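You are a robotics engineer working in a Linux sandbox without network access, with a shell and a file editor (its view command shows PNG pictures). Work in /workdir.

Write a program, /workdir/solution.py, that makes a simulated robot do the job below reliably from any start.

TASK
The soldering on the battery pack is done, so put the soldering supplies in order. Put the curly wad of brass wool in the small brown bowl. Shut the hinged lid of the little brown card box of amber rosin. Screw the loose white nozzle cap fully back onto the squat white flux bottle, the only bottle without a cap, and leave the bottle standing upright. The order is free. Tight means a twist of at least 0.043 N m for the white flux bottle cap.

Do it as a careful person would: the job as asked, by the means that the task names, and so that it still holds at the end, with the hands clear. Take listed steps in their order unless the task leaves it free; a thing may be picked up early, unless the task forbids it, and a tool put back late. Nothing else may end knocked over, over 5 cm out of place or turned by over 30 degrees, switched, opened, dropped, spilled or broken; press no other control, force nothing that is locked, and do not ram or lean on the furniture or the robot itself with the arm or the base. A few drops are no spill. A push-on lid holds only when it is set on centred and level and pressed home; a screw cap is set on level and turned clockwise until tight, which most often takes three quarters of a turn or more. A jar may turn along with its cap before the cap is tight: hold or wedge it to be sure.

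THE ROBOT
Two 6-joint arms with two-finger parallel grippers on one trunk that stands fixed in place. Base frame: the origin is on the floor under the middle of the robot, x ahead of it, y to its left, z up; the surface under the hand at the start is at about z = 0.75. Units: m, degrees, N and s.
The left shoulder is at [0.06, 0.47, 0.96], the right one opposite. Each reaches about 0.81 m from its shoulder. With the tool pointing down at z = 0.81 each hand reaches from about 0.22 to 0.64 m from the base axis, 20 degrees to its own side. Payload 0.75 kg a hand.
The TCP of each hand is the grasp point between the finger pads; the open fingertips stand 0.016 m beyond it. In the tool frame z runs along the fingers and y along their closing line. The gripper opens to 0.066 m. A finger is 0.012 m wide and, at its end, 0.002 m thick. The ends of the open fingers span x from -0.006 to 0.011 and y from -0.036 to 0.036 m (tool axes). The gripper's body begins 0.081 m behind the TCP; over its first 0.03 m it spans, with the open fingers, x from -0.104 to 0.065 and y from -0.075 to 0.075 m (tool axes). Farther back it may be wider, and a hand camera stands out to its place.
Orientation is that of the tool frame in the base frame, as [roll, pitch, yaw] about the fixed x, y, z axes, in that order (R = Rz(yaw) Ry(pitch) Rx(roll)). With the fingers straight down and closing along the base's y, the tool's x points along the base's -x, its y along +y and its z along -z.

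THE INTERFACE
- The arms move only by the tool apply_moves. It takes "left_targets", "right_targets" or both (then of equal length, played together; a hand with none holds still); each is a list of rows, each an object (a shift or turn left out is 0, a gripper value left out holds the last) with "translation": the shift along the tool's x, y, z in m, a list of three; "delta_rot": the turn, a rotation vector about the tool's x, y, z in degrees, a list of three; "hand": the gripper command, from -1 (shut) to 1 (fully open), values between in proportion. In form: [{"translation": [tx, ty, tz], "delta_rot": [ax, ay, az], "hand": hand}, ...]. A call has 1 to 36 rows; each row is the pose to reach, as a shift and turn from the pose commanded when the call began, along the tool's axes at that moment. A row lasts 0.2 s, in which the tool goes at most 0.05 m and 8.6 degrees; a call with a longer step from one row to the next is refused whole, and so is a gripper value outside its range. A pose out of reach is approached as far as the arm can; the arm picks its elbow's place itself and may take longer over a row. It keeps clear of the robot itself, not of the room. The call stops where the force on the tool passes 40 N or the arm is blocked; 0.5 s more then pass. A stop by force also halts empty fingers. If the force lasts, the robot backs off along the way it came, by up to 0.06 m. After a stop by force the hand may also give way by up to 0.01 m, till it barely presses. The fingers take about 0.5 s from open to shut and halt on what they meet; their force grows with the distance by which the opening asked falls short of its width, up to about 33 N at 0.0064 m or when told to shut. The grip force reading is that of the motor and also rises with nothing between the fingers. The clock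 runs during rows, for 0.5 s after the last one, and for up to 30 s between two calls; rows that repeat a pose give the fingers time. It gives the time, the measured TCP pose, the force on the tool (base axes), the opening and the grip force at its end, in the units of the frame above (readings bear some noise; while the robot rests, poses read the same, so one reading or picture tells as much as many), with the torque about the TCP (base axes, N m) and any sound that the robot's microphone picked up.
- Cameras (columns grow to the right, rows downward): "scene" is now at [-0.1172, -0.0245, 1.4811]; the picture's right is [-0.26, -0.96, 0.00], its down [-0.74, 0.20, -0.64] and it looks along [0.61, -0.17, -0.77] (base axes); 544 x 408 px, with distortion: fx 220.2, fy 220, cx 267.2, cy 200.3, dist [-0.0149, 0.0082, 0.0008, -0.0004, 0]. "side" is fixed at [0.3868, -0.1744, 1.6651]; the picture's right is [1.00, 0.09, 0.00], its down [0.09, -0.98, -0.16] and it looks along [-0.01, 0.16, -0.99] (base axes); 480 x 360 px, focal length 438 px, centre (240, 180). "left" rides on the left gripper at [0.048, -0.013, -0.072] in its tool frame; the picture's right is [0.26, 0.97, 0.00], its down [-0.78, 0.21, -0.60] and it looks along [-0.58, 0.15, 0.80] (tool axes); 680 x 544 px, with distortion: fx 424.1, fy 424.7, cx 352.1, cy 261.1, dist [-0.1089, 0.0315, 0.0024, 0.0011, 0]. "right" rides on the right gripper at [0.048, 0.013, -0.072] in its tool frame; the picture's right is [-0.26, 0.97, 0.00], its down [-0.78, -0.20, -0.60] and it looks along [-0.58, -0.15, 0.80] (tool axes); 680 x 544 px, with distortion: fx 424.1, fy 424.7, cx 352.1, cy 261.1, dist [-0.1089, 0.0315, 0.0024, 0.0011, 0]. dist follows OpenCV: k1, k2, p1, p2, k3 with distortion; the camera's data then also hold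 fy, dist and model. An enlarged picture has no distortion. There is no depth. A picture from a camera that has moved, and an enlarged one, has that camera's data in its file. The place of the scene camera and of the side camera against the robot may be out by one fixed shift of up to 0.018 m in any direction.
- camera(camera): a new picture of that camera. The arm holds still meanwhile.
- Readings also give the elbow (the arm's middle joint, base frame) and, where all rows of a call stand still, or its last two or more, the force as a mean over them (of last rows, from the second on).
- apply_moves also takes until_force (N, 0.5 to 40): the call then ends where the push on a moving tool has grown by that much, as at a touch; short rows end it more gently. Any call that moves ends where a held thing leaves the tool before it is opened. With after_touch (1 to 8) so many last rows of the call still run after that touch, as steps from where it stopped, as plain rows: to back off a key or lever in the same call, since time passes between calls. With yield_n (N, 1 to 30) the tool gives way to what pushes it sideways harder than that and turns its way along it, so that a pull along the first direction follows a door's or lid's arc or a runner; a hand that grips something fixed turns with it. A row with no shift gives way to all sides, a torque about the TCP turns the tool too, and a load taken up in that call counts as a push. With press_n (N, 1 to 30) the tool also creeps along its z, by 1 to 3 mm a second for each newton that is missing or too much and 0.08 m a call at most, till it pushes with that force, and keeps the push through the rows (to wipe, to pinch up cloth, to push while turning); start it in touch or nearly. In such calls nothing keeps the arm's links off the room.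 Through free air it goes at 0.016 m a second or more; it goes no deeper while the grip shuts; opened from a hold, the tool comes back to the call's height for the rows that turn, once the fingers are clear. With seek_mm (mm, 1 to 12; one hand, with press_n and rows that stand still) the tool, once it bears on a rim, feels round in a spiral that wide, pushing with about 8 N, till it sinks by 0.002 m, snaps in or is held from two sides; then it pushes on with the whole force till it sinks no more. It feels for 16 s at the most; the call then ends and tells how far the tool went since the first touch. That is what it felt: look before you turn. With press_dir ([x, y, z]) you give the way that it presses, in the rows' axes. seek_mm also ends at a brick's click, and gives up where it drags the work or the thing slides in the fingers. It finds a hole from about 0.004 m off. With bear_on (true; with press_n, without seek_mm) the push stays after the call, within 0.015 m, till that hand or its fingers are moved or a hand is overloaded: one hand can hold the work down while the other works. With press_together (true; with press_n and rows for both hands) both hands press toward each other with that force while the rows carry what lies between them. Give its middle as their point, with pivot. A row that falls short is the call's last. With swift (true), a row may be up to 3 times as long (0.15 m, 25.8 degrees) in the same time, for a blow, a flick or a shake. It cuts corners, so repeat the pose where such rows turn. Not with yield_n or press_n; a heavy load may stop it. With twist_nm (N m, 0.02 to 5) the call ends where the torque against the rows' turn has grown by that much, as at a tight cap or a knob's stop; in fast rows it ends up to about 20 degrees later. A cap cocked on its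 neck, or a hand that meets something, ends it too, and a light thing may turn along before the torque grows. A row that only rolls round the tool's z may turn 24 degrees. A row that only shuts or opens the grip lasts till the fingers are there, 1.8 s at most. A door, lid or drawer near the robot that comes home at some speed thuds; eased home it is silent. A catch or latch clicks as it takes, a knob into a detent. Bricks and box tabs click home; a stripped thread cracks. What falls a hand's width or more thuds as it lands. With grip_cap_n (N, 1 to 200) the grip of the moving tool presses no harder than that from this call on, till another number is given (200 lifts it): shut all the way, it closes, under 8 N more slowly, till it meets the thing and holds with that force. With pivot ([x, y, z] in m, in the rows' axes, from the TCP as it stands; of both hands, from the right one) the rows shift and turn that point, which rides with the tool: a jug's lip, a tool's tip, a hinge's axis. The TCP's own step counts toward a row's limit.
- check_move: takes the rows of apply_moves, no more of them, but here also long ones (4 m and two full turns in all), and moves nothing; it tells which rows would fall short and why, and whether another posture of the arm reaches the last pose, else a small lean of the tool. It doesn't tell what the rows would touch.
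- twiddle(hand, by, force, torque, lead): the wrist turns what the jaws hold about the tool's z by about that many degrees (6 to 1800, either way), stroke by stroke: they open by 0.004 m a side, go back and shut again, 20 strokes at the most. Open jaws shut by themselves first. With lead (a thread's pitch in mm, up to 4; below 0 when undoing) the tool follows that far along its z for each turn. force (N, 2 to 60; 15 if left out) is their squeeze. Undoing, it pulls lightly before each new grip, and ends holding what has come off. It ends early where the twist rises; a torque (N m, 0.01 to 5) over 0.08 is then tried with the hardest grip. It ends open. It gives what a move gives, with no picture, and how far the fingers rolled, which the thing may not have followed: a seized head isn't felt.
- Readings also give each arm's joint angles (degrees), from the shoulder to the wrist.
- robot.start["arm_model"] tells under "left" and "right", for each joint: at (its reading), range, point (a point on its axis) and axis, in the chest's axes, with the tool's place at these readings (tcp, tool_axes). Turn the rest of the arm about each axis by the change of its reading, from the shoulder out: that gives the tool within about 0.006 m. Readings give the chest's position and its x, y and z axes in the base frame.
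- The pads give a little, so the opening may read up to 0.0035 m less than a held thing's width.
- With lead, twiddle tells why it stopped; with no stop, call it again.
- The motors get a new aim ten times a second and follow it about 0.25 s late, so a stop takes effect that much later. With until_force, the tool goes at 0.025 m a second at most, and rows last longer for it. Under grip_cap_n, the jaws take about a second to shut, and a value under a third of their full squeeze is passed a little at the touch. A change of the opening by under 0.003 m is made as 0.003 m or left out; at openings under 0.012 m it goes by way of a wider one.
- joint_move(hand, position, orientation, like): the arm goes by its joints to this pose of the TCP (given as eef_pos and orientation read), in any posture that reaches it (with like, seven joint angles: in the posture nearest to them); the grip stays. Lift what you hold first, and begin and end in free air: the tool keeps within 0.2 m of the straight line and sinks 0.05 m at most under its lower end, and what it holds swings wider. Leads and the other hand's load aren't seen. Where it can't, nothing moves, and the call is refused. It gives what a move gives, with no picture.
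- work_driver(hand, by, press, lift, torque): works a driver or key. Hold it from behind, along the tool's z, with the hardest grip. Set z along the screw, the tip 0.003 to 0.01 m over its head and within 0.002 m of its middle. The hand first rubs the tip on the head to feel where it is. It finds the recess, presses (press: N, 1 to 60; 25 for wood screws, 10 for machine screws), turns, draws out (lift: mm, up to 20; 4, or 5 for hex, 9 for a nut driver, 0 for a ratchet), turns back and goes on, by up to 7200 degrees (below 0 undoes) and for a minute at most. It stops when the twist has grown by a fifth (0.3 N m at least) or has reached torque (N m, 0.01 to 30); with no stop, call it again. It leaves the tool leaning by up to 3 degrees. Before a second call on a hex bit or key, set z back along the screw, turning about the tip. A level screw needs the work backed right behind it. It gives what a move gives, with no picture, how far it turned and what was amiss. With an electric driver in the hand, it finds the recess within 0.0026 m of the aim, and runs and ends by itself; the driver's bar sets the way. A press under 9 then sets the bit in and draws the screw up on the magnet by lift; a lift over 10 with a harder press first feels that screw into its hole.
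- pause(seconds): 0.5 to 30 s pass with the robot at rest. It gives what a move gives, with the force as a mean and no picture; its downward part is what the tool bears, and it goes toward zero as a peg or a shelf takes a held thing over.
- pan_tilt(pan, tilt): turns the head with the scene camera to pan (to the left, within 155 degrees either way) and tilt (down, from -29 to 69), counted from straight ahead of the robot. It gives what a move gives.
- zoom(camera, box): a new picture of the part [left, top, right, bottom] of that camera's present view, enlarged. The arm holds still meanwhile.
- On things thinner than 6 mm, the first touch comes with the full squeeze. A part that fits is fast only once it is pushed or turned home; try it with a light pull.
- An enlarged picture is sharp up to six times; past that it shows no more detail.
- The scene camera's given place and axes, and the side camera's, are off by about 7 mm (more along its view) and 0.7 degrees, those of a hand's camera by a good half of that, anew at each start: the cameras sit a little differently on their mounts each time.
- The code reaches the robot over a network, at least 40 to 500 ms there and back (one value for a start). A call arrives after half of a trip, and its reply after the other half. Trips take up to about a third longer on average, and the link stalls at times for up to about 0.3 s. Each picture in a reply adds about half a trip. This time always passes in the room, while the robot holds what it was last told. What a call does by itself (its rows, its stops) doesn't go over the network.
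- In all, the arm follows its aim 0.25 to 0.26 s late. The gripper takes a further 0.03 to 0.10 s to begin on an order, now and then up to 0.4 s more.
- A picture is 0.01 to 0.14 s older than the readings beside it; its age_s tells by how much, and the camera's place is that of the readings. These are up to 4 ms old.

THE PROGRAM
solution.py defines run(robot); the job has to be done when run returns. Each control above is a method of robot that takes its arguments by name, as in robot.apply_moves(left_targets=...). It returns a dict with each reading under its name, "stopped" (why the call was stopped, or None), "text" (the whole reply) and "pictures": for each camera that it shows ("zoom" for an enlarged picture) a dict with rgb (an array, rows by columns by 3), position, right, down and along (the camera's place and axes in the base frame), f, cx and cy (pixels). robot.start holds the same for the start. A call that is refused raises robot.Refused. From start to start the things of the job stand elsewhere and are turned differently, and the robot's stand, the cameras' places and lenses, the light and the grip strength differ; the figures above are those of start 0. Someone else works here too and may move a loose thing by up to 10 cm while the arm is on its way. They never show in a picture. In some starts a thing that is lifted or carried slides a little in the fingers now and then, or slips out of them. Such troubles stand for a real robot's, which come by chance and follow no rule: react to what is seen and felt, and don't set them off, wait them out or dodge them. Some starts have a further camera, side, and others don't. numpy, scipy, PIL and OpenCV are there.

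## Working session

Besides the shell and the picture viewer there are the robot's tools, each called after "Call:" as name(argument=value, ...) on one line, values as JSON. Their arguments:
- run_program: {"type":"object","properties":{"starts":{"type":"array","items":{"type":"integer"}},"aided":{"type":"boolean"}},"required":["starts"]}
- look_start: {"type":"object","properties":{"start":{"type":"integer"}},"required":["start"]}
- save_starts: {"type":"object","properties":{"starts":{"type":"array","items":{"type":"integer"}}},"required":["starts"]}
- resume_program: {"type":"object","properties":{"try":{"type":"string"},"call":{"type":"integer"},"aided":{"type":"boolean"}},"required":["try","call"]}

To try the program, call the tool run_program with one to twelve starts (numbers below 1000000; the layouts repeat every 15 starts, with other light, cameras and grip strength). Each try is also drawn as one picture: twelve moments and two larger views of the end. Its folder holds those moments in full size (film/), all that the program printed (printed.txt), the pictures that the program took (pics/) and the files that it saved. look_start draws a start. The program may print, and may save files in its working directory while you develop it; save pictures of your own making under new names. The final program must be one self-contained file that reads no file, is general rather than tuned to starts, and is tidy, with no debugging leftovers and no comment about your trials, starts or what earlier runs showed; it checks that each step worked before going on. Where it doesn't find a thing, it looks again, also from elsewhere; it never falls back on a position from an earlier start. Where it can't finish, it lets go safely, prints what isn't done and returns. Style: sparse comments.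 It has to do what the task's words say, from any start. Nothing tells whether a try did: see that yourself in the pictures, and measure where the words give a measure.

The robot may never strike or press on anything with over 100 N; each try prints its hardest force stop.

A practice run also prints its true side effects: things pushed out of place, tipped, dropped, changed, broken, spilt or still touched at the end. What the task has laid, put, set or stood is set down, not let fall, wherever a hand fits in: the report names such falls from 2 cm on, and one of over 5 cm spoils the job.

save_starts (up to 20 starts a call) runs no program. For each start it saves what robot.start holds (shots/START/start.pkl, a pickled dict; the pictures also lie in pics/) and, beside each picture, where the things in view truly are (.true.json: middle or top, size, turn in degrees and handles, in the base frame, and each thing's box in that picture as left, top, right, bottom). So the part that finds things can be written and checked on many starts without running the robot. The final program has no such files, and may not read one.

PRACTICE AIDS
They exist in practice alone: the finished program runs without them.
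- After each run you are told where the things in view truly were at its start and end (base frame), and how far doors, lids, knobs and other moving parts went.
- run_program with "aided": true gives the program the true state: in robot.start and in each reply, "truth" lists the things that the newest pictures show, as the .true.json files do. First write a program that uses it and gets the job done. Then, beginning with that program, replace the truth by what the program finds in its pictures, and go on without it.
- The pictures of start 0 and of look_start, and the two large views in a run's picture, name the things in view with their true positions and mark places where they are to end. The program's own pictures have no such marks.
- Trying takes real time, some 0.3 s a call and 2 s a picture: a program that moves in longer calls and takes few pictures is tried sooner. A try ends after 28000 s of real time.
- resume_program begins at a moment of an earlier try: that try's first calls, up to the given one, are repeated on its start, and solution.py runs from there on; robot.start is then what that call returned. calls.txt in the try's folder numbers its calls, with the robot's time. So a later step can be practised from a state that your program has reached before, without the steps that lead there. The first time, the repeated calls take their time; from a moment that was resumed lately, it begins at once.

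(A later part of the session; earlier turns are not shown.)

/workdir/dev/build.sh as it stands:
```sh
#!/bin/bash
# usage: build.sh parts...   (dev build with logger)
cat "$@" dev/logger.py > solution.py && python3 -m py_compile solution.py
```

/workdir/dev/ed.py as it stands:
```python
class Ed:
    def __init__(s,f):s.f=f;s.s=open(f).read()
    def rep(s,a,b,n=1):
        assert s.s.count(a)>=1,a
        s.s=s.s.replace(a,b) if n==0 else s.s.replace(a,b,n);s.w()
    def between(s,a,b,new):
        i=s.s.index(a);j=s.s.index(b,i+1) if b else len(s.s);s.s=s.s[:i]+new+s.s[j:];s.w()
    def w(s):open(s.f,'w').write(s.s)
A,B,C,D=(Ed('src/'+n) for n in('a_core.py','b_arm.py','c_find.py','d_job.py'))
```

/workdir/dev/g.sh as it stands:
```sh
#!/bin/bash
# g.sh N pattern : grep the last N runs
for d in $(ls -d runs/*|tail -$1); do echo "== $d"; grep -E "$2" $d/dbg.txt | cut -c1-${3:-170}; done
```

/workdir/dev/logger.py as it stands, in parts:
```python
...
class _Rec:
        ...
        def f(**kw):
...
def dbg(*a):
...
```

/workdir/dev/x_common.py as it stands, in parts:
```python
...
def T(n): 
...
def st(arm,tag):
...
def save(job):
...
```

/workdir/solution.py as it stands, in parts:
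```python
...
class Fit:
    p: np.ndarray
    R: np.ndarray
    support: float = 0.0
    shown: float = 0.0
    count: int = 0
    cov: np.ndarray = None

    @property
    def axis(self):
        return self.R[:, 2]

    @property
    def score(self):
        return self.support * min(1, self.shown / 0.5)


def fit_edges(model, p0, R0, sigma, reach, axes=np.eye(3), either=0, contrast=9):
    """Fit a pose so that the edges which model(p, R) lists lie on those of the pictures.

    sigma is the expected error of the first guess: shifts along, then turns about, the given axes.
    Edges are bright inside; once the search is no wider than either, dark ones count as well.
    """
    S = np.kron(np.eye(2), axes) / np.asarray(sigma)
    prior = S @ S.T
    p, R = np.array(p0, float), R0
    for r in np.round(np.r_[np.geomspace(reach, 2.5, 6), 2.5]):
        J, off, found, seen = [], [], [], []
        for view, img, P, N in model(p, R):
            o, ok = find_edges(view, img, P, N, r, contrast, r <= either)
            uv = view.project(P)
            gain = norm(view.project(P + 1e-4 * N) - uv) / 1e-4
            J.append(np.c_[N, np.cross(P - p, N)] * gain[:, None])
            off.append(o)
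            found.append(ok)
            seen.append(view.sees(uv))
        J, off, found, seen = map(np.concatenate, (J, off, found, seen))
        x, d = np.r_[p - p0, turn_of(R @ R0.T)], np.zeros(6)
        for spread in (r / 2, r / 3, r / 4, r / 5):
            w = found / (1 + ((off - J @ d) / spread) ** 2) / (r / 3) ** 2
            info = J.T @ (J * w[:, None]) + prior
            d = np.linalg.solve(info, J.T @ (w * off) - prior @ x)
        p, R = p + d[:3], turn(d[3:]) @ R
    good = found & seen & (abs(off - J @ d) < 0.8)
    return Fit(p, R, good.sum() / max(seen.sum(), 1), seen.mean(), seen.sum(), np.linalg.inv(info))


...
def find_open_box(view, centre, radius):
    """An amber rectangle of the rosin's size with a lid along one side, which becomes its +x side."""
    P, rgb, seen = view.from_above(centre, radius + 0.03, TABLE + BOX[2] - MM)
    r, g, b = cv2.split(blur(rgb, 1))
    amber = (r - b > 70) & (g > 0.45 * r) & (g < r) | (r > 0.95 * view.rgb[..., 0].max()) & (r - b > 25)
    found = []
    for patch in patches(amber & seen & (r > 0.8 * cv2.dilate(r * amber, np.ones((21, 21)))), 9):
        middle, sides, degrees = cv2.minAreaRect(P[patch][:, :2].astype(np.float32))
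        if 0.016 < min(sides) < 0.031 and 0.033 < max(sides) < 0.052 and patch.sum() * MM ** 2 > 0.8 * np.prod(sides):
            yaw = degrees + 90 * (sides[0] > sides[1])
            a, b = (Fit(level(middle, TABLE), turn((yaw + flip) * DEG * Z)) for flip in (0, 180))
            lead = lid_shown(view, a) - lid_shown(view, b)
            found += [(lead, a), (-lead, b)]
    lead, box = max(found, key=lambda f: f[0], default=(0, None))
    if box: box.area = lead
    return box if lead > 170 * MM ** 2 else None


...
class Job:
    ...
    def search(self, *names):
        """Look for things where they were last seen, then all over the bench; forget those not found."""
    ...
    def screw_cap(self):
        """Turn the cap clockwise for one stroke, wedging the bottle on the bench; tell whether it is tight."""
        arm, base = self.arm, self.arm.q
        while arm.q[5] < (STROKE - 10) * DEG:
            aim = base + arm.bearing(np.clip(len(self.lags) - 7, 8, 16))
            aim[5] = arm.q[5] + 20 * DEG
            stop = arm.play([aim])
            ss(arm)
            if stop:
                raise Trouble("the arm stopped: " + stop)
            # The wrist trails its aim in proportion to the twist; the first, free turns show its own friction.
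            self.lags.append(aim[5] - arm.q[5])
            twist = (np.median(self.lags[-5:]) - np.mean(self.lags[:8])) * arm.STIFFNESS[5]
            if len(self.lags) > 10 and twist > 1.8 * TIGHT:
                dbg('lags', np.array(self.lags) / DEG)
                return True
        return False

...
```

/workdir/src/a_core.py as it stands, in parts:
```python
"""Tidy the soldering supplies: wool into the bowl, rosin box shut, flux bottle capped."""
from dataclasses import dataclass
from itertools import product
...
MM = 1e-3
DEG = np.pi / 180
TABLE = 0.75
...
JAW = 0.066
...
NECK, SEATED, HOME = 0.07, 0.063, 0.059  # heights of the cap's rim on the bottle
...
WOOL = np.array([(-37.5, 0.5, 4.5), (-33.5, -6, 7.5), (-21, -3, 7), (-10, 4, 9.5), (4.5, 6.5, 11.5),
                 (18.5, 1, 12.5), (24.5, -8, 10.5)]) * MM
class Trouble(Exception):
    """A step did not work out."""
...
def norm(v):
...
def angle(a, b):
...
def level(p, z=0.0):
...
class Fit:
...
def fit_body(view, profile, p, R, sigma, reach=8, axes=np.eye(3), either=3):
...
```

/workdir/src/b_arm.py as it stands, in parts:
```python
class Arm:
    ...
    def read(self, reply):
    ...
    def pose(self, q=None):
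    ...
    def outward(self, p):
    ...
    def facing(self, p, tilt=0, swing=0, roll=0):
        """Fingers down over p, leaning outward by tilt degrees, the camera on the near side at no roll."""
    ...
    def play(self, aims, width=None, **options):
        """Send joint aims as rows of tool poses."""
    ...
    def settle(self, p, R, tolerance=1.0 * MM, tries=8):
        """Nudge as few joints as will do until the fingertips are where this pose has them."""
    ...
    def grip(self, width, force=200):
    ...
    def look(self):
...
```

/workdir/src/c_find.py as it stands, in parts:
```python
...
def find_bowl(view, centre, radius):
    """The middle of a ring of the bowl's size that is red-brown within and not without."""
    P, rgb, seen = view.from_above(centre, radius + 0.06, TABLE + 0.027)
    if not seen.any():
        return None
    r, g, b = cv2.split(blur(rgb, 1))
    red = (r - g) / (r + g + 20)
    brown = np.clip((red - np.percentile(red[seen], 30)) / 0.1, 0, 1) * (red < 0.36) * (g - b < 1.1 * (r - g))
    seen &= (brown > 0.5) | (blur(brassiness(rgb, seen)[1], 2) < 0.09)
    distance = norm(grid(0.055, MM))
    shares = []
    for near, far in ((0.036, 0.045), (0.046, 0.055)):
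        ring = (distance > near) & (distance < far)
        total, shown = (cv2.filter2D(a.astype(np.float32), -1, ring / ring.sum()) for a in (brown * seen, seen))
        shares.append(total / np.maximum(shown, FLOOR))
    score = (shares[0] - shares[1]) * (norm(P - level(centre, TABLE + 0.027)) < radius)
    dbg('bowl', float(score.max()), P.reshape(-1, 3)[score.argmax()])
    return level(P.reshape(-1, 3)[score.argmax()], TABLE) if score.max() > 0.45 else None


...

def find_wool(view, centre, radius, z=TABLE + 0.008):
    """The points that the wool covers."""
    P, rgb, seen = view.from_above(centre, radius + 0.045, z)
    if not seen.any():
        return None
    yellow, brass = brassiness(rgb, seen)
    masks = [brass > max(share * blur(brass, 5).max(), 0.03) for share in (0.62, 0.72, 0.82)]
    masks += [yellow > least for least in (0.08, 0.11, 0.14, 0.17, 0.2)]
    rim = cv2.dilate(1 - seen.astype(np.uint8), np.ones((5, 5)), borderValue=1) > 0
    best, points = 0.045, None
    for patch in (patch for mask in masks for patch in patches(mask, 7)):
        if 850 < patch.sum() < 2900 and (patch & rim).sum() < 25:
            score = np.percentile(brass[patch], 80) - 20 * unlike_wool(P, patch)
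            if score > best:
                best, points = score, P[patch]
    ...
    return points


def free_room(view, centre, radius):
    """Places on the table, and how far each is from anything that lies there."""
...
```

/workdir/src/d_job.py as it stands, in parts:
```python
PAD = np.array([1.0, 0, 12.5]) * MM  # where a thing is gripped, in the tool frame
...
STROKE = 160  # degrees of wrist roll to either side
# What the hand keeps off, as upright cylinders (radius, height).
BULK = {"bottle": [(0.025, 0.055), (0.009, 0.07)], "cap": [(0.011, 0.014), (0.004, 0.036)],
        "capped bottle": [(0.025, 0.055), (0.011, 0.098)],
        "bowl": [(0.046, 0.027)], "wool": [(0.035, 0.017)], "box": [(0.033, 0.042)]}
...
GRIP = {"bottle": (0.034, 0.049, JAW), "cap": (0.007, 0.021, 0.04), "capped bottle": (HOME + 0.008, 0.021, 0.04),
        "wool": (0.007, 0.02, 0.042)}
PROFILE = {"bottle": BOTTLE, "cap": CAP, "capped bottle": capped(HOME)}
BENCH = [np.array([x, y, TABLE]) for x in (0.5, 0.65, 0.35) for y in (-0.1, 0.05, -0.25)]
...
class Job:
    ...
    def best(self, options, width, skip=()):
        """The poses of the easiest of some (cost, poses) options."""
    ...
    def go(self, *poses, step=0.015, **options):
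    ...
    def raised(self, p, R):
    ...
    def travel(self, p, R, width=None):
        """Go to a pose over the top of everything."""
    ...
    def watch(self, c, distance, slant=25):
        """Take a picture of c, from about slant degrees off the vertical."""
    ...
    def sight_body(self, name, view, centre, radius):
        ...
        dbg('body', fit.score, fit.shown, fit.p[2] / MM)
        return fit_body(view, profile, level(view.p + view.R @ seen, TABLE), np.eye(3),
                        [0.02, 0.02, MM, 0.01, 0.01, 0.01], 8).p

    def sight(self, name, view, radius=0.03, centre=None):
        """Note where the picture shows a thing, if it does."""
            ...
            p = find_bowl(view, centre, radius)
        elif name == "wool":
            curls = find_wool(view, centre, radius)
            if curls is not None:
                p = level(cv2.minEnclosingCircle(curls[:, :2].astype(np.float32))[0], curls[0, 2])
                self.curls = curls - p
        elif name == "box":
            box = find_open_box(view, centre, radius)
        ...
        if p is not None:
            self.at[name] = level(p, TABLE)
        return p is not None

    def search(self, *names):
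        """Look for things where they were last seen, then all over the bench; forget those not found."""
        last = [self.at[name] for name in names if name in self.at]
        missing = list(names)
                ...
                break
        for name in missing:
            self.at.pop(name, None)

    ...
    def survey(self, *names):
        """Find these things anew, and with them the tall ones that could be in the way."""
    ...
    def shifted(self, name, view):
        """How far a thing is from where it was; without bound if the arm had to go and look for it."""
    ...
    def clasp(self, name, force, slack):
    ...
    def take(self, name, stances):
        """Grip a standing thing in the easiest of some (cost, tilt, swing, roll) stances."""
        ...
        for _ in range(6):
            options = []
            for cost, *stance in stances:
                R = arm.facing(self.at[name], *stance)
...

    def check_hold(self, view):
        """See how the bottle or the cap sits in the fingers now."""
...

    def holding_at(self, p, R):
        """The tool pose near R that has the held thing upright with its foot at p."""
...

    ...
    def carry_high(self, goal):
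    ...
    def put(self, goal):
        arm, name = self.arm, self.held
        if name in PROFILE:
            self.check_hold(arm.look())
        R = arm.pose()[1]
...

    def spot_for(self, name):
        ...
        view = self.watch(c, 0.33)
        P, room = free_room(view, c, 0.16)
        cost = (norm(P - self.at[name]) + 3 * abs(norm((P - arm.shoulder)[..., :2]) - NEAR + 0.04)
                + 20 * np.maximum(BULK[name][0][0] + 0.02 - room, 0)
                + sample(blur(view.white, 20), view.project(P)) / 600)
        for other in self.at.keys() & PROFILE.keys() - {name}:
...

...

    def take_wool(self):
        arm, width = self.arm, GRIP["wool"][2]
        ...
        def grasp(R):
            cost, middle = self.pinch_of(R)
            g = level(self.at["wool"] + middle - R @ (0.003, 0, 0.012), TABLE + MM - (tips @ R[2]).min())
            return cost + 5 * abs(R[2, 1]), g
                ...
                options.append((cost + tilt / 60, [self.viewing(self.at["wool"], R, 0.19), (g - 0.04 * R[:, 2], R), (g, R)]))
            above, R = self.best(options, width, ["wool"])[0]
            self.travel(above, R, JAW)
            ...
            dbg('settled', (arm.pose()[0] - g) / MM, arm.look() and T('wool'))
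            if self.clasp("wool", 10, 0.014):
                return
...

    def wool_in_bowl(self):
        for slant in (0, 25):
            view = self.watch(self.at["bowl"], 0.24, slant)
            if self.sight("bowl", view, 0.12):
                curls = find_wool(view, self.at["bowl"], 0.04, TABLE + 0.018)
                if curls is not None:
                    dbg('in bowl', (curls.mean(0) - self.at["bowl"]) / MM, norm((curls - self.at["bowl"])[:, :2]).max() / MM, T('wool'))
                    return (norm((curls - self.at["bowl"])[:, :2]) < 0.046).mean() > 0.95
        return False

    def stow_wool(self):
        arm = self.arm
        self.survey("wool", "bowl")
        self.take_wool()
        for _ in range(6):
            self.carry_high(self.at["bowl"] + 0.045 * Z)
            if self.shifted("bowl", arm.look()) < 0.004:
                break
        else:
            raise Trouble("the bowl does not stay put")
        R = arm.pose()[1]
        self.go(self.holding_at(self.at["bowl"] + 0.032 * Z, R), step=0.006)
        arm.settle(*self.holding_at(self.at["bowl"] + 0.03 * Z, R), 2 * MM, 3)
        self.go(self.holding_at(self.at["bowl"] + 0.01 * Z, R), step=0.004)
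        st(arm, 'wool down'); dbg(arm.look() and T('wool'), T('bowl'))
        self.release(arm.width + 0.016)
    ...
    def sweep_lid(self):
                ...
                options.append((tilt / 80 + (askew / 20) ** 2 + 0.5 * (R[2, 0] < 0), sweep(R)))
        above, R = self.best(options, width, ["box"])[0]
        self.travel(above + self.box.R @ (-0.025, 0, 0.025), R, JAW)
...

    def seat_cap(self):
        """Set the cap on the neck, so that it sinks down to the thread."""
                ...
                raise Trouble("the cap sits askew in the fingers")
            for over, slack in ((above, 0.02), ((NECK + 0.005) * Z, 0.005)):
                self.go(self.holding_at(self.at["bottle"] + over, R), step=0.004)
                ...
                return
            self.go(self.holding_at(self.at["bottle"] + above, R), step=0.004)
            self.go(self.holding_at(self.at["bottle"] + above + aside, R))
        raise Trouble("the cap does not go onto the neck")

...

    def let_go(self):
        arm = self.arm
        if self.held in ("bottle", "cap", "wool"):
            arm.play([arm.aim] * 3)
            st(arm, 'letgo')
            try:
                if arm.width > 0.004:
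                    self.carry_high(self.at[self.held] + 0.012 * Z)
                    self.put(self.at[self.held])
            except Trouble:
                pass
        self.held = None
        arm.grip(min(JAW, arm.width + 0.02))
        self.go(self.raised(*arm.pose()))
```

View /workdir/view/a.png

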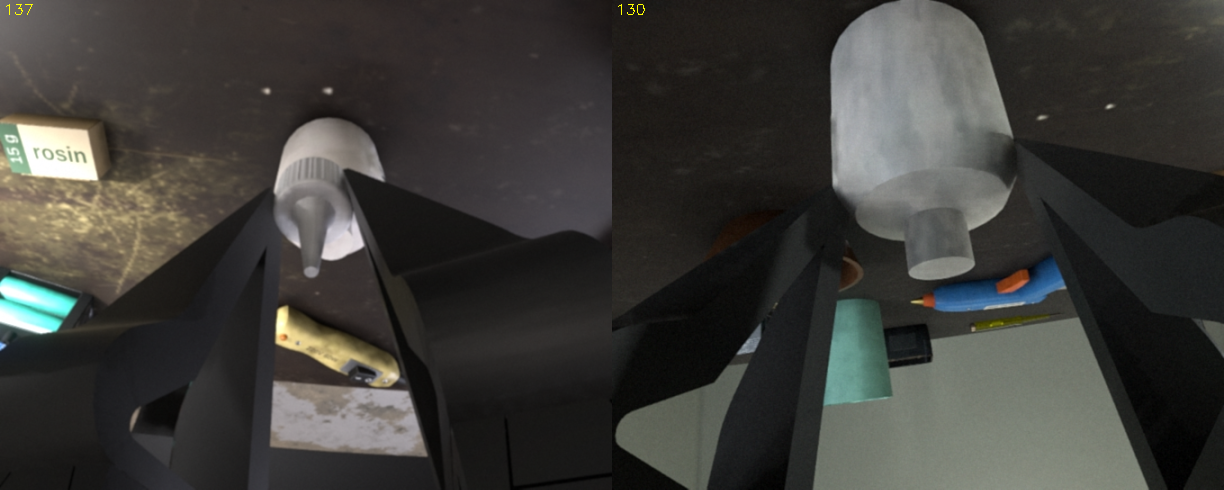

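```bash
cd /workdir; python3 - <<'E'
exec(open('dev/ed.py').read())
C.rep("np.maximum(shown, FLOOR)","np.maximum(shown, 0.35 if radius < 0.05 else 0.6)")
D.between("        elif name == \"wool\":","        elif name == \"box\":",'''        elif name == "wool":
            p = self.sight_wool(view, centre, radius)
''')
D.rep('''        return fit_body(view, profile, level(view.p + view.R @ seen, TABLE), np.eye(3),
                        [0.02, 0.02, MM, 0.01, 0.01, 0.01], 8).p
''','''        return level(fit_body(view, profile, level(view.p + view.R @ seen, TABLE), np.eye(3),
                              [0.02, 0.02, MM, 0.01, 0.01, 0.01], 8).p, TABLE)

    def over_bowl(self, p):
        return "bowl" in self.at and norm(level(p - self.at["bowl"])) < 0.045

    def sight_wool(self, view, centre, radius):
        for floor in (TABLE, TABLE + 0.011):
            curls = find_wool(view, centre, radius, floor + 0.008)
            if curls is None:
                return None
            p = level(cv2.minEnclosingCircle(curls[:, :2].astype(np.float32))[0], floor)
            self.curls = curls - p
            if not self.over_bowl(p):
                break
        return p
''')
C.rep("def find_wool(view, centre, radius, z=TABLE + 0.008):","def find_wool(view, centre, radius, z):")
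D.rep("            self.at[name] = level(p, TABLE)\n        return p is not None","            self.at[name] = p\n        return p is not None")
D.between("        last = [self.at[name]","        for name in missing:",'''        last = [(self.at[name], [name]) for name in names if name in self.at]
        missing = list(names)
        for slant, (c, wanted) in [*product((25, 0), last), *product((25, 0), product(BENCH, [names]))]:
            if set(wanted) & set(missing):
                view = self.watch(c, 0.33, slant)
                missing = [name for name in missing if not self.sight(name, view, 0.22, c)]
''')
D.between("    def check_hold","    def holding_at",'''    def check_hold(self):
        """See how the bottle or the cap sits in the fingers now, and tell how clearly."""
        view, (a, A) = self.arm.look(), self.arm.pose()
        fits = [fit_body(view, PROFILE[self.held], a + A @ self.hold.p - slid * MM * Z, A @ self.hold.R,
                         np.r_[0.2 * MM, 0.05 * MM, 0.2 * MM, 0.003, 0.008, 0.001] * reach, reach, A, either)
                for slid, (reach, either) in product((0, 3, 7, 12), ((5, 5), (12, 12), (25, 3)))]
        fit = max(fits, key=lambda f: f.score)
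        dbg('hold', (fit.p - a) @ A / MM, fit.axis @ A / DEG, fit.score, T(self.held))
        if fit.score > 0.6:
            self.hold = Fit((fit.p - a) @ A, A.T @ fit.R)
        return fit.score

''')
D.rep('''        if name in PROFILE:
            self.check_hold(arm.look())''','''        if name in PROFILE:
            self.check_hold()''')
D.rep('''        P, room = free_room(view, c, 0.16)
''','''        P, room = free_room(view, c, 0.16)
        for other in self.at.keys() - {name}:
            room = np.minimum(room, norm(P - self.at[other]) - BULK[other][0][0])
''')
D.between("        options = []\n        for off in np.arange(-12","    def take_wool",'''        strip = t[abs(s - s.mean()) < 0.006]
        return 100 * np.ptp(strip), s.mean() * along + (strip.min() + strip.max()) / 2 * across

''')
D.rep("TABLE + MM - (tips @ R[2]).min())",'self.at["wool"][2] + MM - (tips @ R[2]).min())')
D.rep('''self.best(options, width, ["wool"])[0]''','''self.best(options, width, ["wool"] + ["bowl"] * self.over_bowl(self.at["wool"]))[0]''')
D.rep('''return "bowl" in self.at and norm(level(p - self.at["bowl"])) < 0.045''','''return "bowl" in self.at and bool(norm(level(p - self.at["bowl"])) < 0.045)''')
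D.rep('"wool": (0.007, 0.02, 0.042)','"wool": (0.007, 0.024, 0.044)')
D.rep('self.clasp("wool", 10, 0.014)','self.clasp("wool", 14, 0.0085)')
D.between("    def wool_in_bowl","        arm.settle(*self.holding_at(self.at[\"bowl\"] + 0.03",'''    def wool_in_bowl(self):
        for slant in (0, 25):
            view = self.watch(self.at["bowl"], 0.24, slant)
            if self.sight("bowl", view, 0.12) and self.sight("wool", view, 0.04, self.at["bowl"]):
                off = norm((self.curls + self.at["wool"] - self.at["bowl"])[:, :2])
                dbg('in bowl', (self.at["wool"] - self.at["bowl"]) / MM, off.max() / MM, T('wool'))
                return (off < 0.046).mean() > 0.95
        return False

    def stow_wool(self):
        arm = self.arm
        self.survey("bowl", "wool")
        if self.over_bowl(self.at["wool"]) and self.wool_in_bowl():
            return
        self.take_wool()
        for _ in range(5):
            self.carry_high(self.at["bowl"] + 0.045 * Z)
            R = arm.pose()[1]
            if self.shifted("bowl", arm.look()) < 0.015:
                self.go(self.holding_at(self.at["bowl"] + 0.033 * Z, R), step=0.006)
                if self.shifted("bowl", arm.look()) < 0.005:
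                    break
        else:
            raise Trouble("the bowl does not stay put")
''')
D.rep('self.best(options, width, ["box"])','self.best(options, width, ["box", "wool"])')
D.between("    def seat_cap","            for over, slack",'''    def gauge_cap(self, R):
        """Measure the cap's hold beside the bottle's neck, against a ground that shows it well."""
        scores = []
        for aside in ((-0.022, 0, 0), (0.02, 0.055, 0), (0.02, -0.055, 0)):
            self.go(self.holding_at(self.at["bottle"] + ABOVE + R @ aside, R), step=0.01)
            scores.append(self.check_hold())
            if scores[-1] > 0.85:
                break
        if max(scores) < 0.6 or angle(self.hold.axis, -Z) > 3.5 * DEG or abs(self.hold.p[0] - PAD[0]) > 0.003:
            raise Trouble("the cap sits askew in the fingers")

    def seat_cap(self):
        """Set the cap on the neck, so that it sinks down to the thread."""
        arm = self.arm
        self.take("cap", [(abs(roll + 90) / 600, 0, 0, roll) for roll in range(-150, 151, 15)])
        arm.grip(0)
        R = arm.facing(self.at["bottle"], roll=-STROKE)
        self.travel(*self.holding_at(self.at["bottle"] + ABOVE - 0.022 * R[:, 0], R))
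        for k in range(10):
            self.gauge_cap(R)
''')
D.rep("((above, 0.02),","((ABOVE, 0.02),")
D.rep('''            self.go(self.holding_at(self.at["bottle"] + above, R), step=0.004)
            self.go(self.holding_at(self.at["bottle"] + above + aside, R))
''','''            self.go(self.holding_at(self.at["bottle"] + ABOVE, R), step=0.004)
''')
D.rep("# What the hand keeps off","ABOVE = (NECK + 0.012) * Z\n# What the hand keeps off")
D.between("    def let_go",None,'''    def let_go(self):
        """Put back what is still in the hand, open it and lift it clear."""
        arm = self.arm
        with suppress(Trouble, self.robot.Refused):
            arm.play([arm.aim] * 3)
            st(arm, 'letgo')
            if self.held in ("bottle", "cap", "wool") and arm.width > 0.004:
                home = self.at[self.held]
                (self.carry_high if self.held == "wool" else self.carry_low)(home + 0.012 * Z)
                self.put(home)
        self.held = None
        with suppress(Trouble, self.robot.Refused):
            arm.grip(min(JAW, arm.width + 0.02))
            self.go(self.raised(*arm.pose()))

    def park(self):
        rest = level(self.arm.shoulder, TABLE + 0.25) + 0.4 * self.arm.outward(BENCH[0])
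        self.travel(rest, self.arm.facing(rest))


def run(robot):
    job = Job(robot)
    todo = {job.prepare: "the arm is not ready", job.stow_wool: "the wool is not in the bowl",
            job.shut_box: "the rosin box is not shut", job.cap_bottle: "the flux bottle is not capped"}
    reasons = {}
    for _, step, _ in product(range(2), list(todo), range(3)):
        if step in todo and (step == job.prepare or job.arm.mount):
            dbg('STEP', step.__name__); save(job)
            try:
                step()
                del todo[step]
            except (Trouble, robot.Refused) as trouble:
                dbg('TROUBLE', trouble)
                reasons[step] = trouble
                job.let_go()
    with suppress(Trouble, robot.Refused):
        job.park()
    for step, what in todo.items():
        print(f"Not done: {what} ({reasons.get(step, 'not tried')}).")
''')
A.rep("from dataclasses","from contextlib import suppress\nfrom dataclasses")
E
dev/build.sh src/*.py dev/x_common.py
```

```text
(no output)
```

Call:
run_program(starts=[111,103,106,118], aided=true)

```text
start 111: the program ran to its end; ended at 407 s after 257 calls; force stops 0; side effects: none; picture: runs/021_start111/film.png
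truly, at the start (base frame, m): brass wool wad middle [0.518, -0.029, 0.758], turned -110.0 degrees; brown scrap bowl middle [0.563, -0.26, 0.764], turned 160.0 degrees; rosin box lid middle [0.519, 0.07, 0.779], turned to 110.0 degrees (shut 0.0, open 140.0); white flux bottle middle [0.603, -0.054, 0.785], turned 94.0 degrees; red balance wire middle [0.331, 0.131, 0.798]; white balance wire middle [0.322, 0.115, 0.797]; yellow balance wire middle [0.328, 0.14, 0.795]; red power lead middle [0.275, 0.112, 0.79]; bare battery pack middle [0.347, 0.124, 0.773], turned -106.0 degrees; grey power lead middle [0.409, 0.191, 0.779]; solder wire middle [0.463, 0.192, 0.78]; tweezers leg middle [0.337, 0.237, 0.754], turned to -0.0 degrees (shut 0.0, open 5.0); steel tweezers middle [0.337, 0.251, 0.754], turned -69.0 degrees; pink wire offcut middle [0.421, 0.2, 0.751]; work lamp head middle [0.562, 0.244, 0.919], turned to -0.0 degrees (shut -35.0, open 35.0); solder spool middle [0.475, 0.19, 0.763], turned -90.0 degrees
truly, at the end (base frame, m): brass wool wad middle [0.569, -0.261, 0.771], turned -127.0 degrees; brown scrap bowl middle [0.565, -0.26, 0.764], turned 160.0 degrees; rosin box lid middle [0.497, 0.07, 0.765], turned to -0.0 degrees (shut 0.0, open 140.0); white flux bottle middle [0.463, -0.147, 0.785], turned -44.0 degrees; white flux bottle cap middle [0.463, -0.147, 0.827], turned -93.0 degrees; combination pliers middle [0.402, -0.251, 0.758], turned -90.0 degrees; iron switch middle [0.354, -0.115, 0.773], turned to -12.0 degrees (shut -12.0, open 12.0); pliers handle middle [0.375, -0.273, 0.758], turned to 0.0 degrees (shut 0.0, open 32.0); soldering iron middle [0.378, -0.067, 0.76], turned -118.0 degrees; yellow balance wire middle [0.328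, 0.14, 0.795]; red balance wire middle [0.331, 0.131, 0.798]; white balance wire middle [0.322, 0.115, 0.797]; red power lead middle [0.275, 0.112, 0.79]; work lamp head middle [0.562, 0.244, 0.919], turned to -0.0 degrees (shut -35.0, open 35.0); iron cord middle [0.382, -0.344, 0.683]; tweezers leg middle [0.337, 0.237, 0.754], turned to -0.0 degrees (shut 0.0, open 5.0)
truly, parts that move: rosin box lid turns from 0 (shut) to 140 (open) degrees: 110 at the start, -0 to 110 on the way, -0 at the end; tweezers leg turns from 0 (shut) to 5 (open) degrees: -0 at the start, -0 to -0 on the way, -0 at the end; work lamp head turns from -35 (shut) to 35 (open) degrees: -0 at the start, -0 to -0 on the way, -0 at the end; iron switch turns from -12 (shut) to 12 (open) degrees: -12 at the start, -12 to -12 on the way, -12 at the end; pliers handle turns from 0 (shut) to 32 (open) degrees: 0 at the start, 0 to 0 on the way, 0 at the end; glue gun trigger turns from 0 (shut) to 20 (open) degrees: -0 at the start, -0 to -0 on the way, -0 at the end

start 103: the program ran to its end; ended at 258 s after 192 calls; force stops 0; side effects: none; picture: runs/021_start103/film.png
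truly, at the start (base frame, m): brass wool wad middle [0.479, -0.089, 0.758], turned 162.0 degrees; brown scrap bowl middle [0.569, -0.199, 0.764], turned -89.0 degrees; rosin box lid middle [0.469, 0.07, 0.779], turned to 110.0 degrees (shut 0.0, open 140.0); white flux bottle middle [0.567, -0.058, 0.785], turned 58.0 degrees; combination pliers middle [0.352, -0.251, 0.758], turned -90.0 degrees; pliers handle middle [0.324, -0.273, 0.758], turned to 0.0 degrees (shut 0.0, open 32.0); red balance wire middle [0.281, 0.131, 0.798]; work lamp head middle [0.512, 0.243, 0.919], turned to -0.0 degrees (shut -35.0, open 35.0); white balance wire middle [0.272, 0.115, 0.797]; yellow balance wire middle [0.278, 0.14, 0.795]; iron switch middle [0.304, -0.115, 0.773], turned to -12.0 degrees (shut -12.0, open 12.0); bare battery pack middle [0.297, 0.124, 0.773], turned -106.0 degrees; red power lead middle [0.225, 0.112, 0.79]; grey power lead middle [0.359, 0.191, 0.779]; soldering iron middle [0.328, -0.067, 0.76], turned -118.0 degrees; solder wire middle [0.413, 0.192, 0.78]
truly, at the end (base frame, m): brass wool wad middle [0.579, -0.2, 0.771], turned 141.0 degrees; brown scrap bowl middle [0.571, -0.2, 0.764], turned -88.0 degrees; rosin box lid middle [0.447, 0.069, 0.765], turned to -0.0 degrees (shut 0.0, open 140.0); white flux bottle middle [0.443, -0.128, 0.785], turned -83.0 degrees; white flux bottle cap middle [0.443, -0.128, 0.827], turned -173.0 degrees; combination pliers middle [0.352, -0.251, 0.758], turned -90.0 degrees; pliers handle middle [0.324, -0.273, 0.758], turned to 0.0 degrees (shut 0.0, open 32.0); iron switch middle [0.304, -0.115, 0.773], turned to -12.0 degrees (shut -12.0, open 12.0); soldering iron middle [0.328, -0.067, 0.76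], turned -118.0 degrees; work lamp head middle [0.512, 0.243, 0.919], turned to -0.0 degrees (shut -35.0, open 35.0); red balance wire middle [0.281, 0.131, 0.798]; yellow balance wire middle [0.278, 0.14, 0.795]; white balance wire middle [0.272, 0.115, 0.797]; grey power lead middle [0.359, 0.191, 0.779]; tweezers leg middle [0.287, 0.237, 0.754], turned to -0.0 degrees (shut 0.0, open 5.0); steel tweezers middle [0.287, 0.251, 0.754], turned -69.0 degrees
truly, parts that move: rosin box lid turns from 0 (shut) to 140 (open) degrees: 110 at the start, -0 to 110 on the way, -0 at the end; pliers handle turns from 0 (shut) to 32 (open) degrees: 0 at the start, 0 to 0 on the way, 0 at the end; work lamp head turns from -35 (shut) to 35 (open) degrees: -0 at the start, -0 to -0 on the way, -0 at the end; iron switch turns from -12 (shut) to 12 (open) degrees: -12 at the start, -12 to -12 on the way, -12 at the end; tweezers leg turns from 0 (shut) to 5 (open) degrees: -0 at the start, -0 to -0 on the way, -0 at the end; glue gun trigger turns from 0 (shut) to 20 (open) degrees: -0 at the start, -0 to -0 on the way, -0 at the end

start 106: the program ran to its end; ended at 277 s after 194 calls; force stops 0; side effects: none; picture: runs/021_start106/film.png
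truly, at the start (base frame, m): brass wool wad middle [0.482, -0.034, 0.758], turned 9.0 degrees; brown scrap bowl middle [0.54, -0.311, 0.764], turned 156.0 degrees; rosin box lid middle [0.469, 0.07, 0.779], turned to 110.0 degrees (shut 0.0, open 140.0); white flux bottle middle [0.555, -0.043, 0.785], turned 172.0 degrees; red balance wire middle [0.281, 0.131, 0.798]; white balance wire middle [0.272, 0.115, 0.797]; yellow balance wire middle [0.278, 0.14, 0.795]; work lamp head middle [0.512, 0.244, 0.919], turned to -0.0 degrees (shut -35.0, open 35.0); bare battery pack middle [0.297, 0.124, 0.773], turned -106.0 degrees; red power lead middle [0.225, 0.112, 0.79]; grey power lead middle [0.359, 0.191, 0.779]; solder wire middle [0.413, 0.192, 0.78]; rosin box middle [0.45, 0.07, 0.757], turned -90.0 degrees; solder spool middle [0.425, 0.19, 0.763], turned -90.0 degrees; iron switch middle [0.304, -0.115, 0.773], turned to -12.0 degrees (shut -12.0, open 12.0); pink wire offcut middle [0.371, 0.2, 0.751]
truly, at the end (base frame, m): brass wool wad middle [0.543, -0.309, 0.771], turned -25.0 degrees; brown scrap bowl middle [0.543, -0.31, 0.764], turned 156.0 degrees; rosin box lid middle [0.447, 0.069, 0.765], turned to -0.0 degrees (shut 0.0, open 140.0); white flux bottle middle [0.48, -0.19, 0.785], turned 95.0 degrees; white flux bottle cap middle [0.48, -0.19, 0.827], turned -112.0 degrees; combination pliers middle [0.352, -0.251, 0.758], turned -90.0 degrees; pliers handle middle [0.325, -0.273, 0.758], turned to 0.0 degrees (shut 0.0, open 32.0); iron switch middle [0.304, -0.115, 0.773], turned to -12.0 degrees (shut -12.0, open 12.0); soldering iron middle [0.328, -0.067, 0.76], turned -118.0 degrees; work lamp head middle [0.512, 0.244, 0.919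], turned to -0.0 degrees (shut -35.0, open 35.0); yellow balance wire middle [0.278, 0.14, 0.795]; red balance wire middle [0.281, 0.131, 0.798]; white balance wire middle [0.272, 0.115, 0.797]; grey power lead middle [0.359, 0.191, 0.779]; tweezers leg middle [0.287, 0.237, 0.754], turned to -0.0 degrees (shut 0.0, open 5.0); steel tweezers middle [0.287, 0.251, 0.754], turned -69.0 degrees
truly, parts that move: rosin box lid turns from 0 (shut) to 140 (open) degrees: 110 at the start, -0 to 110 on the way, -0 at the end; work lamp head turns from -35 (shut) to 35 (open) degrees: -0 at the start, -0 to -0 on the way, -0 at the end; iron switch turns from -12 (shut) to 12 (open) degrees: -12 at the start, -12 to -12 on the way, -12 at the end; pliers handle turns from 0 (shut) to 32 (open) degrees: 0 at the start, 0 to 0 on the way, 0 at the end; tweezers leg turns from 0 (shut) to 5 (open) degrees: -0 at the start, -0 to -0 on the way, -0 at the end; glue gun trigger turns from 0 (shut) to 20 (open) degrees: -0 at the start, -0 to -0 on the way, -0 at the end

start 118: the program ran to its end; ended at 299 s after 188 calls; force stops 0; side effects: none; picture: runs/021_start118/film.png
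truly, at the start (base frame, m): brass wool wad middle [0.479, -0.089, 0.758], turned 162.0 degrees; brown scrap bowl middle [0.569, -0.199, 0.764], turned -89.0 degrees; rosin box lid middle [0.469, 0.07, 0.779], turned to 110.0 degrees (shut 0.0, open 140.0); white flux bottle middle [0.567, -0.058, 0.785], turned 58.0 degrees; work lamp head middle [0.512, 0.243, 0.919], turned to -0.0 degrees (shut -35.0, open 35.0); red balance wire middle [0.281, 0.131, 0.798]; yellow balance wire middle [0.278, 0.14, 0.795]; white balance wire middle [0.272, 0.115, 0.797]; grey power lead middle [0.359, 0.191, 0.779]; red power lead middle [0.225, 0.112, 0.79]; bare battery pack middle [0.297, 0.124, 0.773], turned -106.0 degrees; iron switch middle [0.304, -0.115, 0.773], turned to -12.0 degrees (shut -12.0, open 12.0); solder wire middle [0.413, 0.192, 0.78]; soldering iron middle [0.328, -0.067, 0.76], turned -118.0 degrees; solder spool middle [0.425, 0.19, 0.763], turned -90.0 degrees; pink wire offcut middle [0.371, 0.2, 0.751]
truly, at the end (base frame, m): brass wool wad middle [0.573, -0.199, 0.77], turned 103.0 degrees; brown scrap bowl middle [0.573, -0.197, 0.764], turned -90.0 degrees; rosin box lid middle [0.447, 0.069, 0.765], turned to -0.0 degrees (shut 0.0, open 140.0); white flux bottle middle [0.477, -0.193, 0.785], turned 19.0 degrees; white flux bottle cap middle [0.477, -0.193, 0.827], turned -83.0 degrees; combination pliers middle [0.352, -0.251, 0.758], turned -90.0 degrees; pliers handle middle [0.324, -0.273, 0.758], turned to 0.0 degrees (shut 0.0, open 32.0); iron switch middle [0.304, -0.115, 0.773], turned to -12.0 degrees (shut -12.0, open 12.0); soldering iron middle [0.328, -0.067, 0.76], turned -118.0 degrees; work lamp head middle [0.512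, 0.243, 0.919], turned to -0.0 degrees (shut -35.0, open 35.0); red balance wire middle [0.281, 0.131, 0.798]; yellow balance wire middle [0.278, 0.14, 0.795]; white balance wire middle [0.272, 0.115, 0.797]; grey power lead middle [0.359, 0.191, 0.779]; tweezers leg middle [0.287, 0.237, 0.754], turned to -0.0 degrees (shut 0.0, open 5.0); steel tweezers middle [0.287, 0.251, 0.754], turned -69.0 degrees
truly, parts that move: rosin box lid turns from 0 (shut) to 140 (open) degrees: 110 at the start, -0 to 110 on the way, -0 at the end; work lamp head turns from -35 (shut) to 35 (open) degrees: -0 at the start, -0 to -0 on the way, -0 at the end; iron switch turns from -12 (shut) to 12 (open) degrees: -12 at the start, -12 to -12 on the way, -12 at the end; pliers handle turns from 0 (shut) to 32 (open) degrees: 0 at the start, 0 to 0 on the way, 0 at the end; tweezers leg turns from 0 (shut) to 5 (open) degrees: -0 at the start, -0 to -0 on the way, -0 at the end; glue gun trigger turns from 0 (shut) to 20 (open) degrees: -0 at the start, -0 to -0 on the way, -0 at the end
```

```bash
cd /workdir; dev/g.sh 4 'TROUBLE|hold|seat|clasp|in bowl|label|END|lags' 400 | sed -E 's/ p \[.*Mz [-0-9.]+//' | cut -c1-230
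```

```text
== runs/021_start103
[32] clasp w 0.0221 12.2 
[46] in bowl [ 4.  3. 11.] 42.72 [[0.578, -0.2, 0.771], 141.0, 26]
[71] label [np.int64(24), np.int64(331)]
[87] clasp w 0.0479 12.3 
[90] hold [26.05 -1.41 54.83] [-28.21   1.61 -49.84] 0.88 [[0.45, -0.123, 0.785], 34.0, 0]
[110] clasp w 0.0205 11.9 
[113] hold [ 3.2   0.05 19.79] [-11.8    0.01 -56.07] 0.99 [[0.503, -0.196, 0.778], -92.0, 0]
[130] clasp w 0.0205 13. 
[136] hold [ 1.17 -0.03 19.48] [  0.79   0.16 -57.29] 0.97 [[0.429, -0.129, 0.853], -57.0, 0]
[145] seat [-1.48 -1.5  63.3 ] [[0.448, -0.124, 0.831], -57.0, 1] [[0.448, -0.124, 0.785], 34.0, 1]
[175] clasp w 0.0205 12. 
[184] lags [ 0.53  0.37  0.16  0.51  0.41  0.62  0.6   0.39  0.51 -0.09  0.27  0.39  0.27  0.39  0.65  0.26  0.25  0.56  0.68  0.57  0.86  0.77  1.26  1.02  1.09]
[190] END [0.92 1.   0.99 0.88 0.82 0.8  0.76 0.75 0.75 0.75 0.74 0.73 0.71] [[0.443, -0.128, 0.827], -173.0, 0] [[0.443, -0.128, 0.785], -83.0, 0]
== runs/021_start106
[33] clasp w 0.0219 14.9 
[47] in bowl [ 1.  0. 11.] 41.23 [[0.543, -0.309, 0.771], -25.0, 5]
[72] label [np.int64(333)]
[86] clasp w 0.0478 12. 
[89] hold [22.89 -0.25 43.28] [-33.04   0.38 -46.81] 0.85 [[0.488, -0.187, 0.798], -158.0, 1]
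[112] clasp w 0.0205 12.4 
[115] hold [ 2.35 -0.03 21.12] [-11.36   0.16 -56.16] 0.98 [[0.433, -0.117, 0.779], -83.0, 0]
[132] clasp w 0.0205 12.1 
[138] hold [ 1.02 -0.05 19.75] [  0.41   0.05 -57.29] 0.93 [[0.467, -0.194, 0.85], -15.0, 0]
[148] seat [-1.72 -1.53 63.35] [[0.487, -0.188, 0.831], -15.0, 1] [[0.486, -0.189, 0.785], -159.0, 1]
[178] clasp w 0.0205 12.6 
[186] lags [0.22 0.51 0.32 0.31 0.18 0.66 0.32 0.37 0.15 0.22 0.26 0.31 0.6  0.53 0.49 0.42 0.41 0.17 0.71 0.35 1.03 0.95 0.58 0.81]
[192] END [0.92 0.98 0.99 0.88 0.8  0.76 0.76 0.76 0.76 0.74 0.72 0.7  0.69] [[0.48, -0.19, 0.827], -112.0, 0] [[0.48, -0.19, 0.785], 95.0, 0]
== runs/021_start111
[35] clasp w 0.0221 13.2 
[50] in bowl [ 4.  -3.5 11. ] 44.55 [[0.569, -0.261, 0.771], -127.0, 13]
[75] label [np.int64(253)]
[90] clasp w 0.0475 12.7 
[93] hold [23.15  0.03 43.3 ] [-33.94  -0.05 -46.16] 0.79 [[0.474, -0.15, 0.799], 64.0, 1]
[112] clasp w 0.0204 12.9 
[115] hold [ 2.24  0.1  18.31] [-21.32  -0.23 -53.18] 0.85 [[0.562, -0.178, 0.78], -63.0, 1]
[130] clasp w 0.0204 12.8 
[136] hold [ 0.13  0.04 19.58] [ -0.09  -0.36 -57.29] 0.99 [[0.452, -0.156, 0.852], 15.0, 0]
[155] seat [-0.56 -0.34 69.91] [[0.472, -0.15, 0.838], 15.0, 0] [[0.473, -0.15, 0.785], 64.0, 0]
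[158] hold [ 0.01 -0.01 19.75] [ -0.15  -0.29 -57.29] 0.97 [[0.454, -0.157, 0.85], 15.0, 1]
[177] seat [-1.29 -1.4  63.11] [[0.472, -0.152, 0.831], 15.0, 0] [[0.473, -0.152, 0.785], 64.0, 0]
[207] clasp w 0.0204 13.3 
[238] clasp w 0.0204 12.7 
[249] lags [0.5  0.42 0.48 0.43 0.63 0.53 0.6  0.23 0.37 0.38 0.39 0.47 0.57 0.53 0.64 0.45 0.35 0.59 0.77 0.51 0.91 1.06 0.77 0.9  0.86 0.88 0.81 0.97 0.91 1.12 0.76 0.81 0.74 0.69 1.02 1.25 0.8  0.84 0.89
[255] END [0.93 1.   1.   0.89 0.85 0.81 0.79 0.76 0.76 0.75 0.72 0.71 0.7 ] [[0.463, -0.147, 0.827], -93.0, 0] [[0.463, -0.147, 0.785], -44.0, 0]
== runs/021_start118
[32] clasp w 0.0224 13.8 
[46] in bowl [-3.   0.5 11. ] 41.11 [[0.573, -0.199, 0.77], 103.0, 44]
[71] label [np.int64(328)]
[86] clasp w 0.0473 12.9 
[89] hold [19.41 -0.02 42.93] [-29.25  -0.   -49.27] 0.9 [[0.482, -0.187, 0.795], 93.0, 1]
[109] clasp w 0.0202 13.3 
[112] hold [ 2.89 -0.05 20.01] [-11.16   0.58 -56.19] 0.86 [[0.439, -0.107, 0.775], -83.0, 1]
[126] clasp w 0.0202 12.9 
[132] hold [ 0.83 -0.02 18.72] [  0.49   0.1  -57.29] 0.99 [[0.462, -0.191, 0.851], -8.0, 0]
[142] seat [-0.77 -1.33 63.72] [[0.484, -0.185, 0.831], -8.0, 1] [[0.483, -0.186, 0.785], 93.0, 1]
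[173] clasp w 0.0202 13.1 
[180] lags [0.23 0.33 0.35 0.58 0.56 0.26 0.55 0.47 0.54 0.22 0.48 0.52 0.55 0.68 0.53 0.3  0.69 0.33 0.71 0.75 0.93 0.88 0.93]
[186] END [0.91 1.   1.   0.91 0.82 0.76 0.76 0.76 0.75 0.75 0.74 0.73 0.72] [[0.477, -0.193, 0.827], -83.0, 0] [[0.477, -0.193, 0.785], 19.0, 0]
```

```bash
cd /workdir; python3 - <<'E'
exec(open('dev/ed.py').read())
D.rep("np.clip(len(self.lags) - 7, 8, 16)","np.clip(len(self.lags) - 7, 8, 21)")
C.rep("    if box: box.area = lead\n","")
A.rep("    count: int = 0\n","")
A.rep("seen.mean(), seen.sum(), np","seen.mean(), np")
E
cat > dev/final.py <<'E'
import glob,re
s=''.join(open(f).read() for f in sorted(glob.glob('src/*.py')))
s=''.join(l for l in s.splitlines(True) if not re.match(r'\s*(dbg|st|ss|save)\(',l))
s=re.sub(r'\n{4,}','\n\n\n',s)
assert not re.search(r'\b(dbg|st|ss|save|T)\(',s)
open('solution.py','w').write(s);compile(s,'solution.py','exec');print(len(s.splitlines()),'lines; longest',max(map(len,s.splitlines())))
E
python3 dev/final.py; dev/build.sh src/*.py dev/x_common.py
```

```text
1207 lines; longest 125
```

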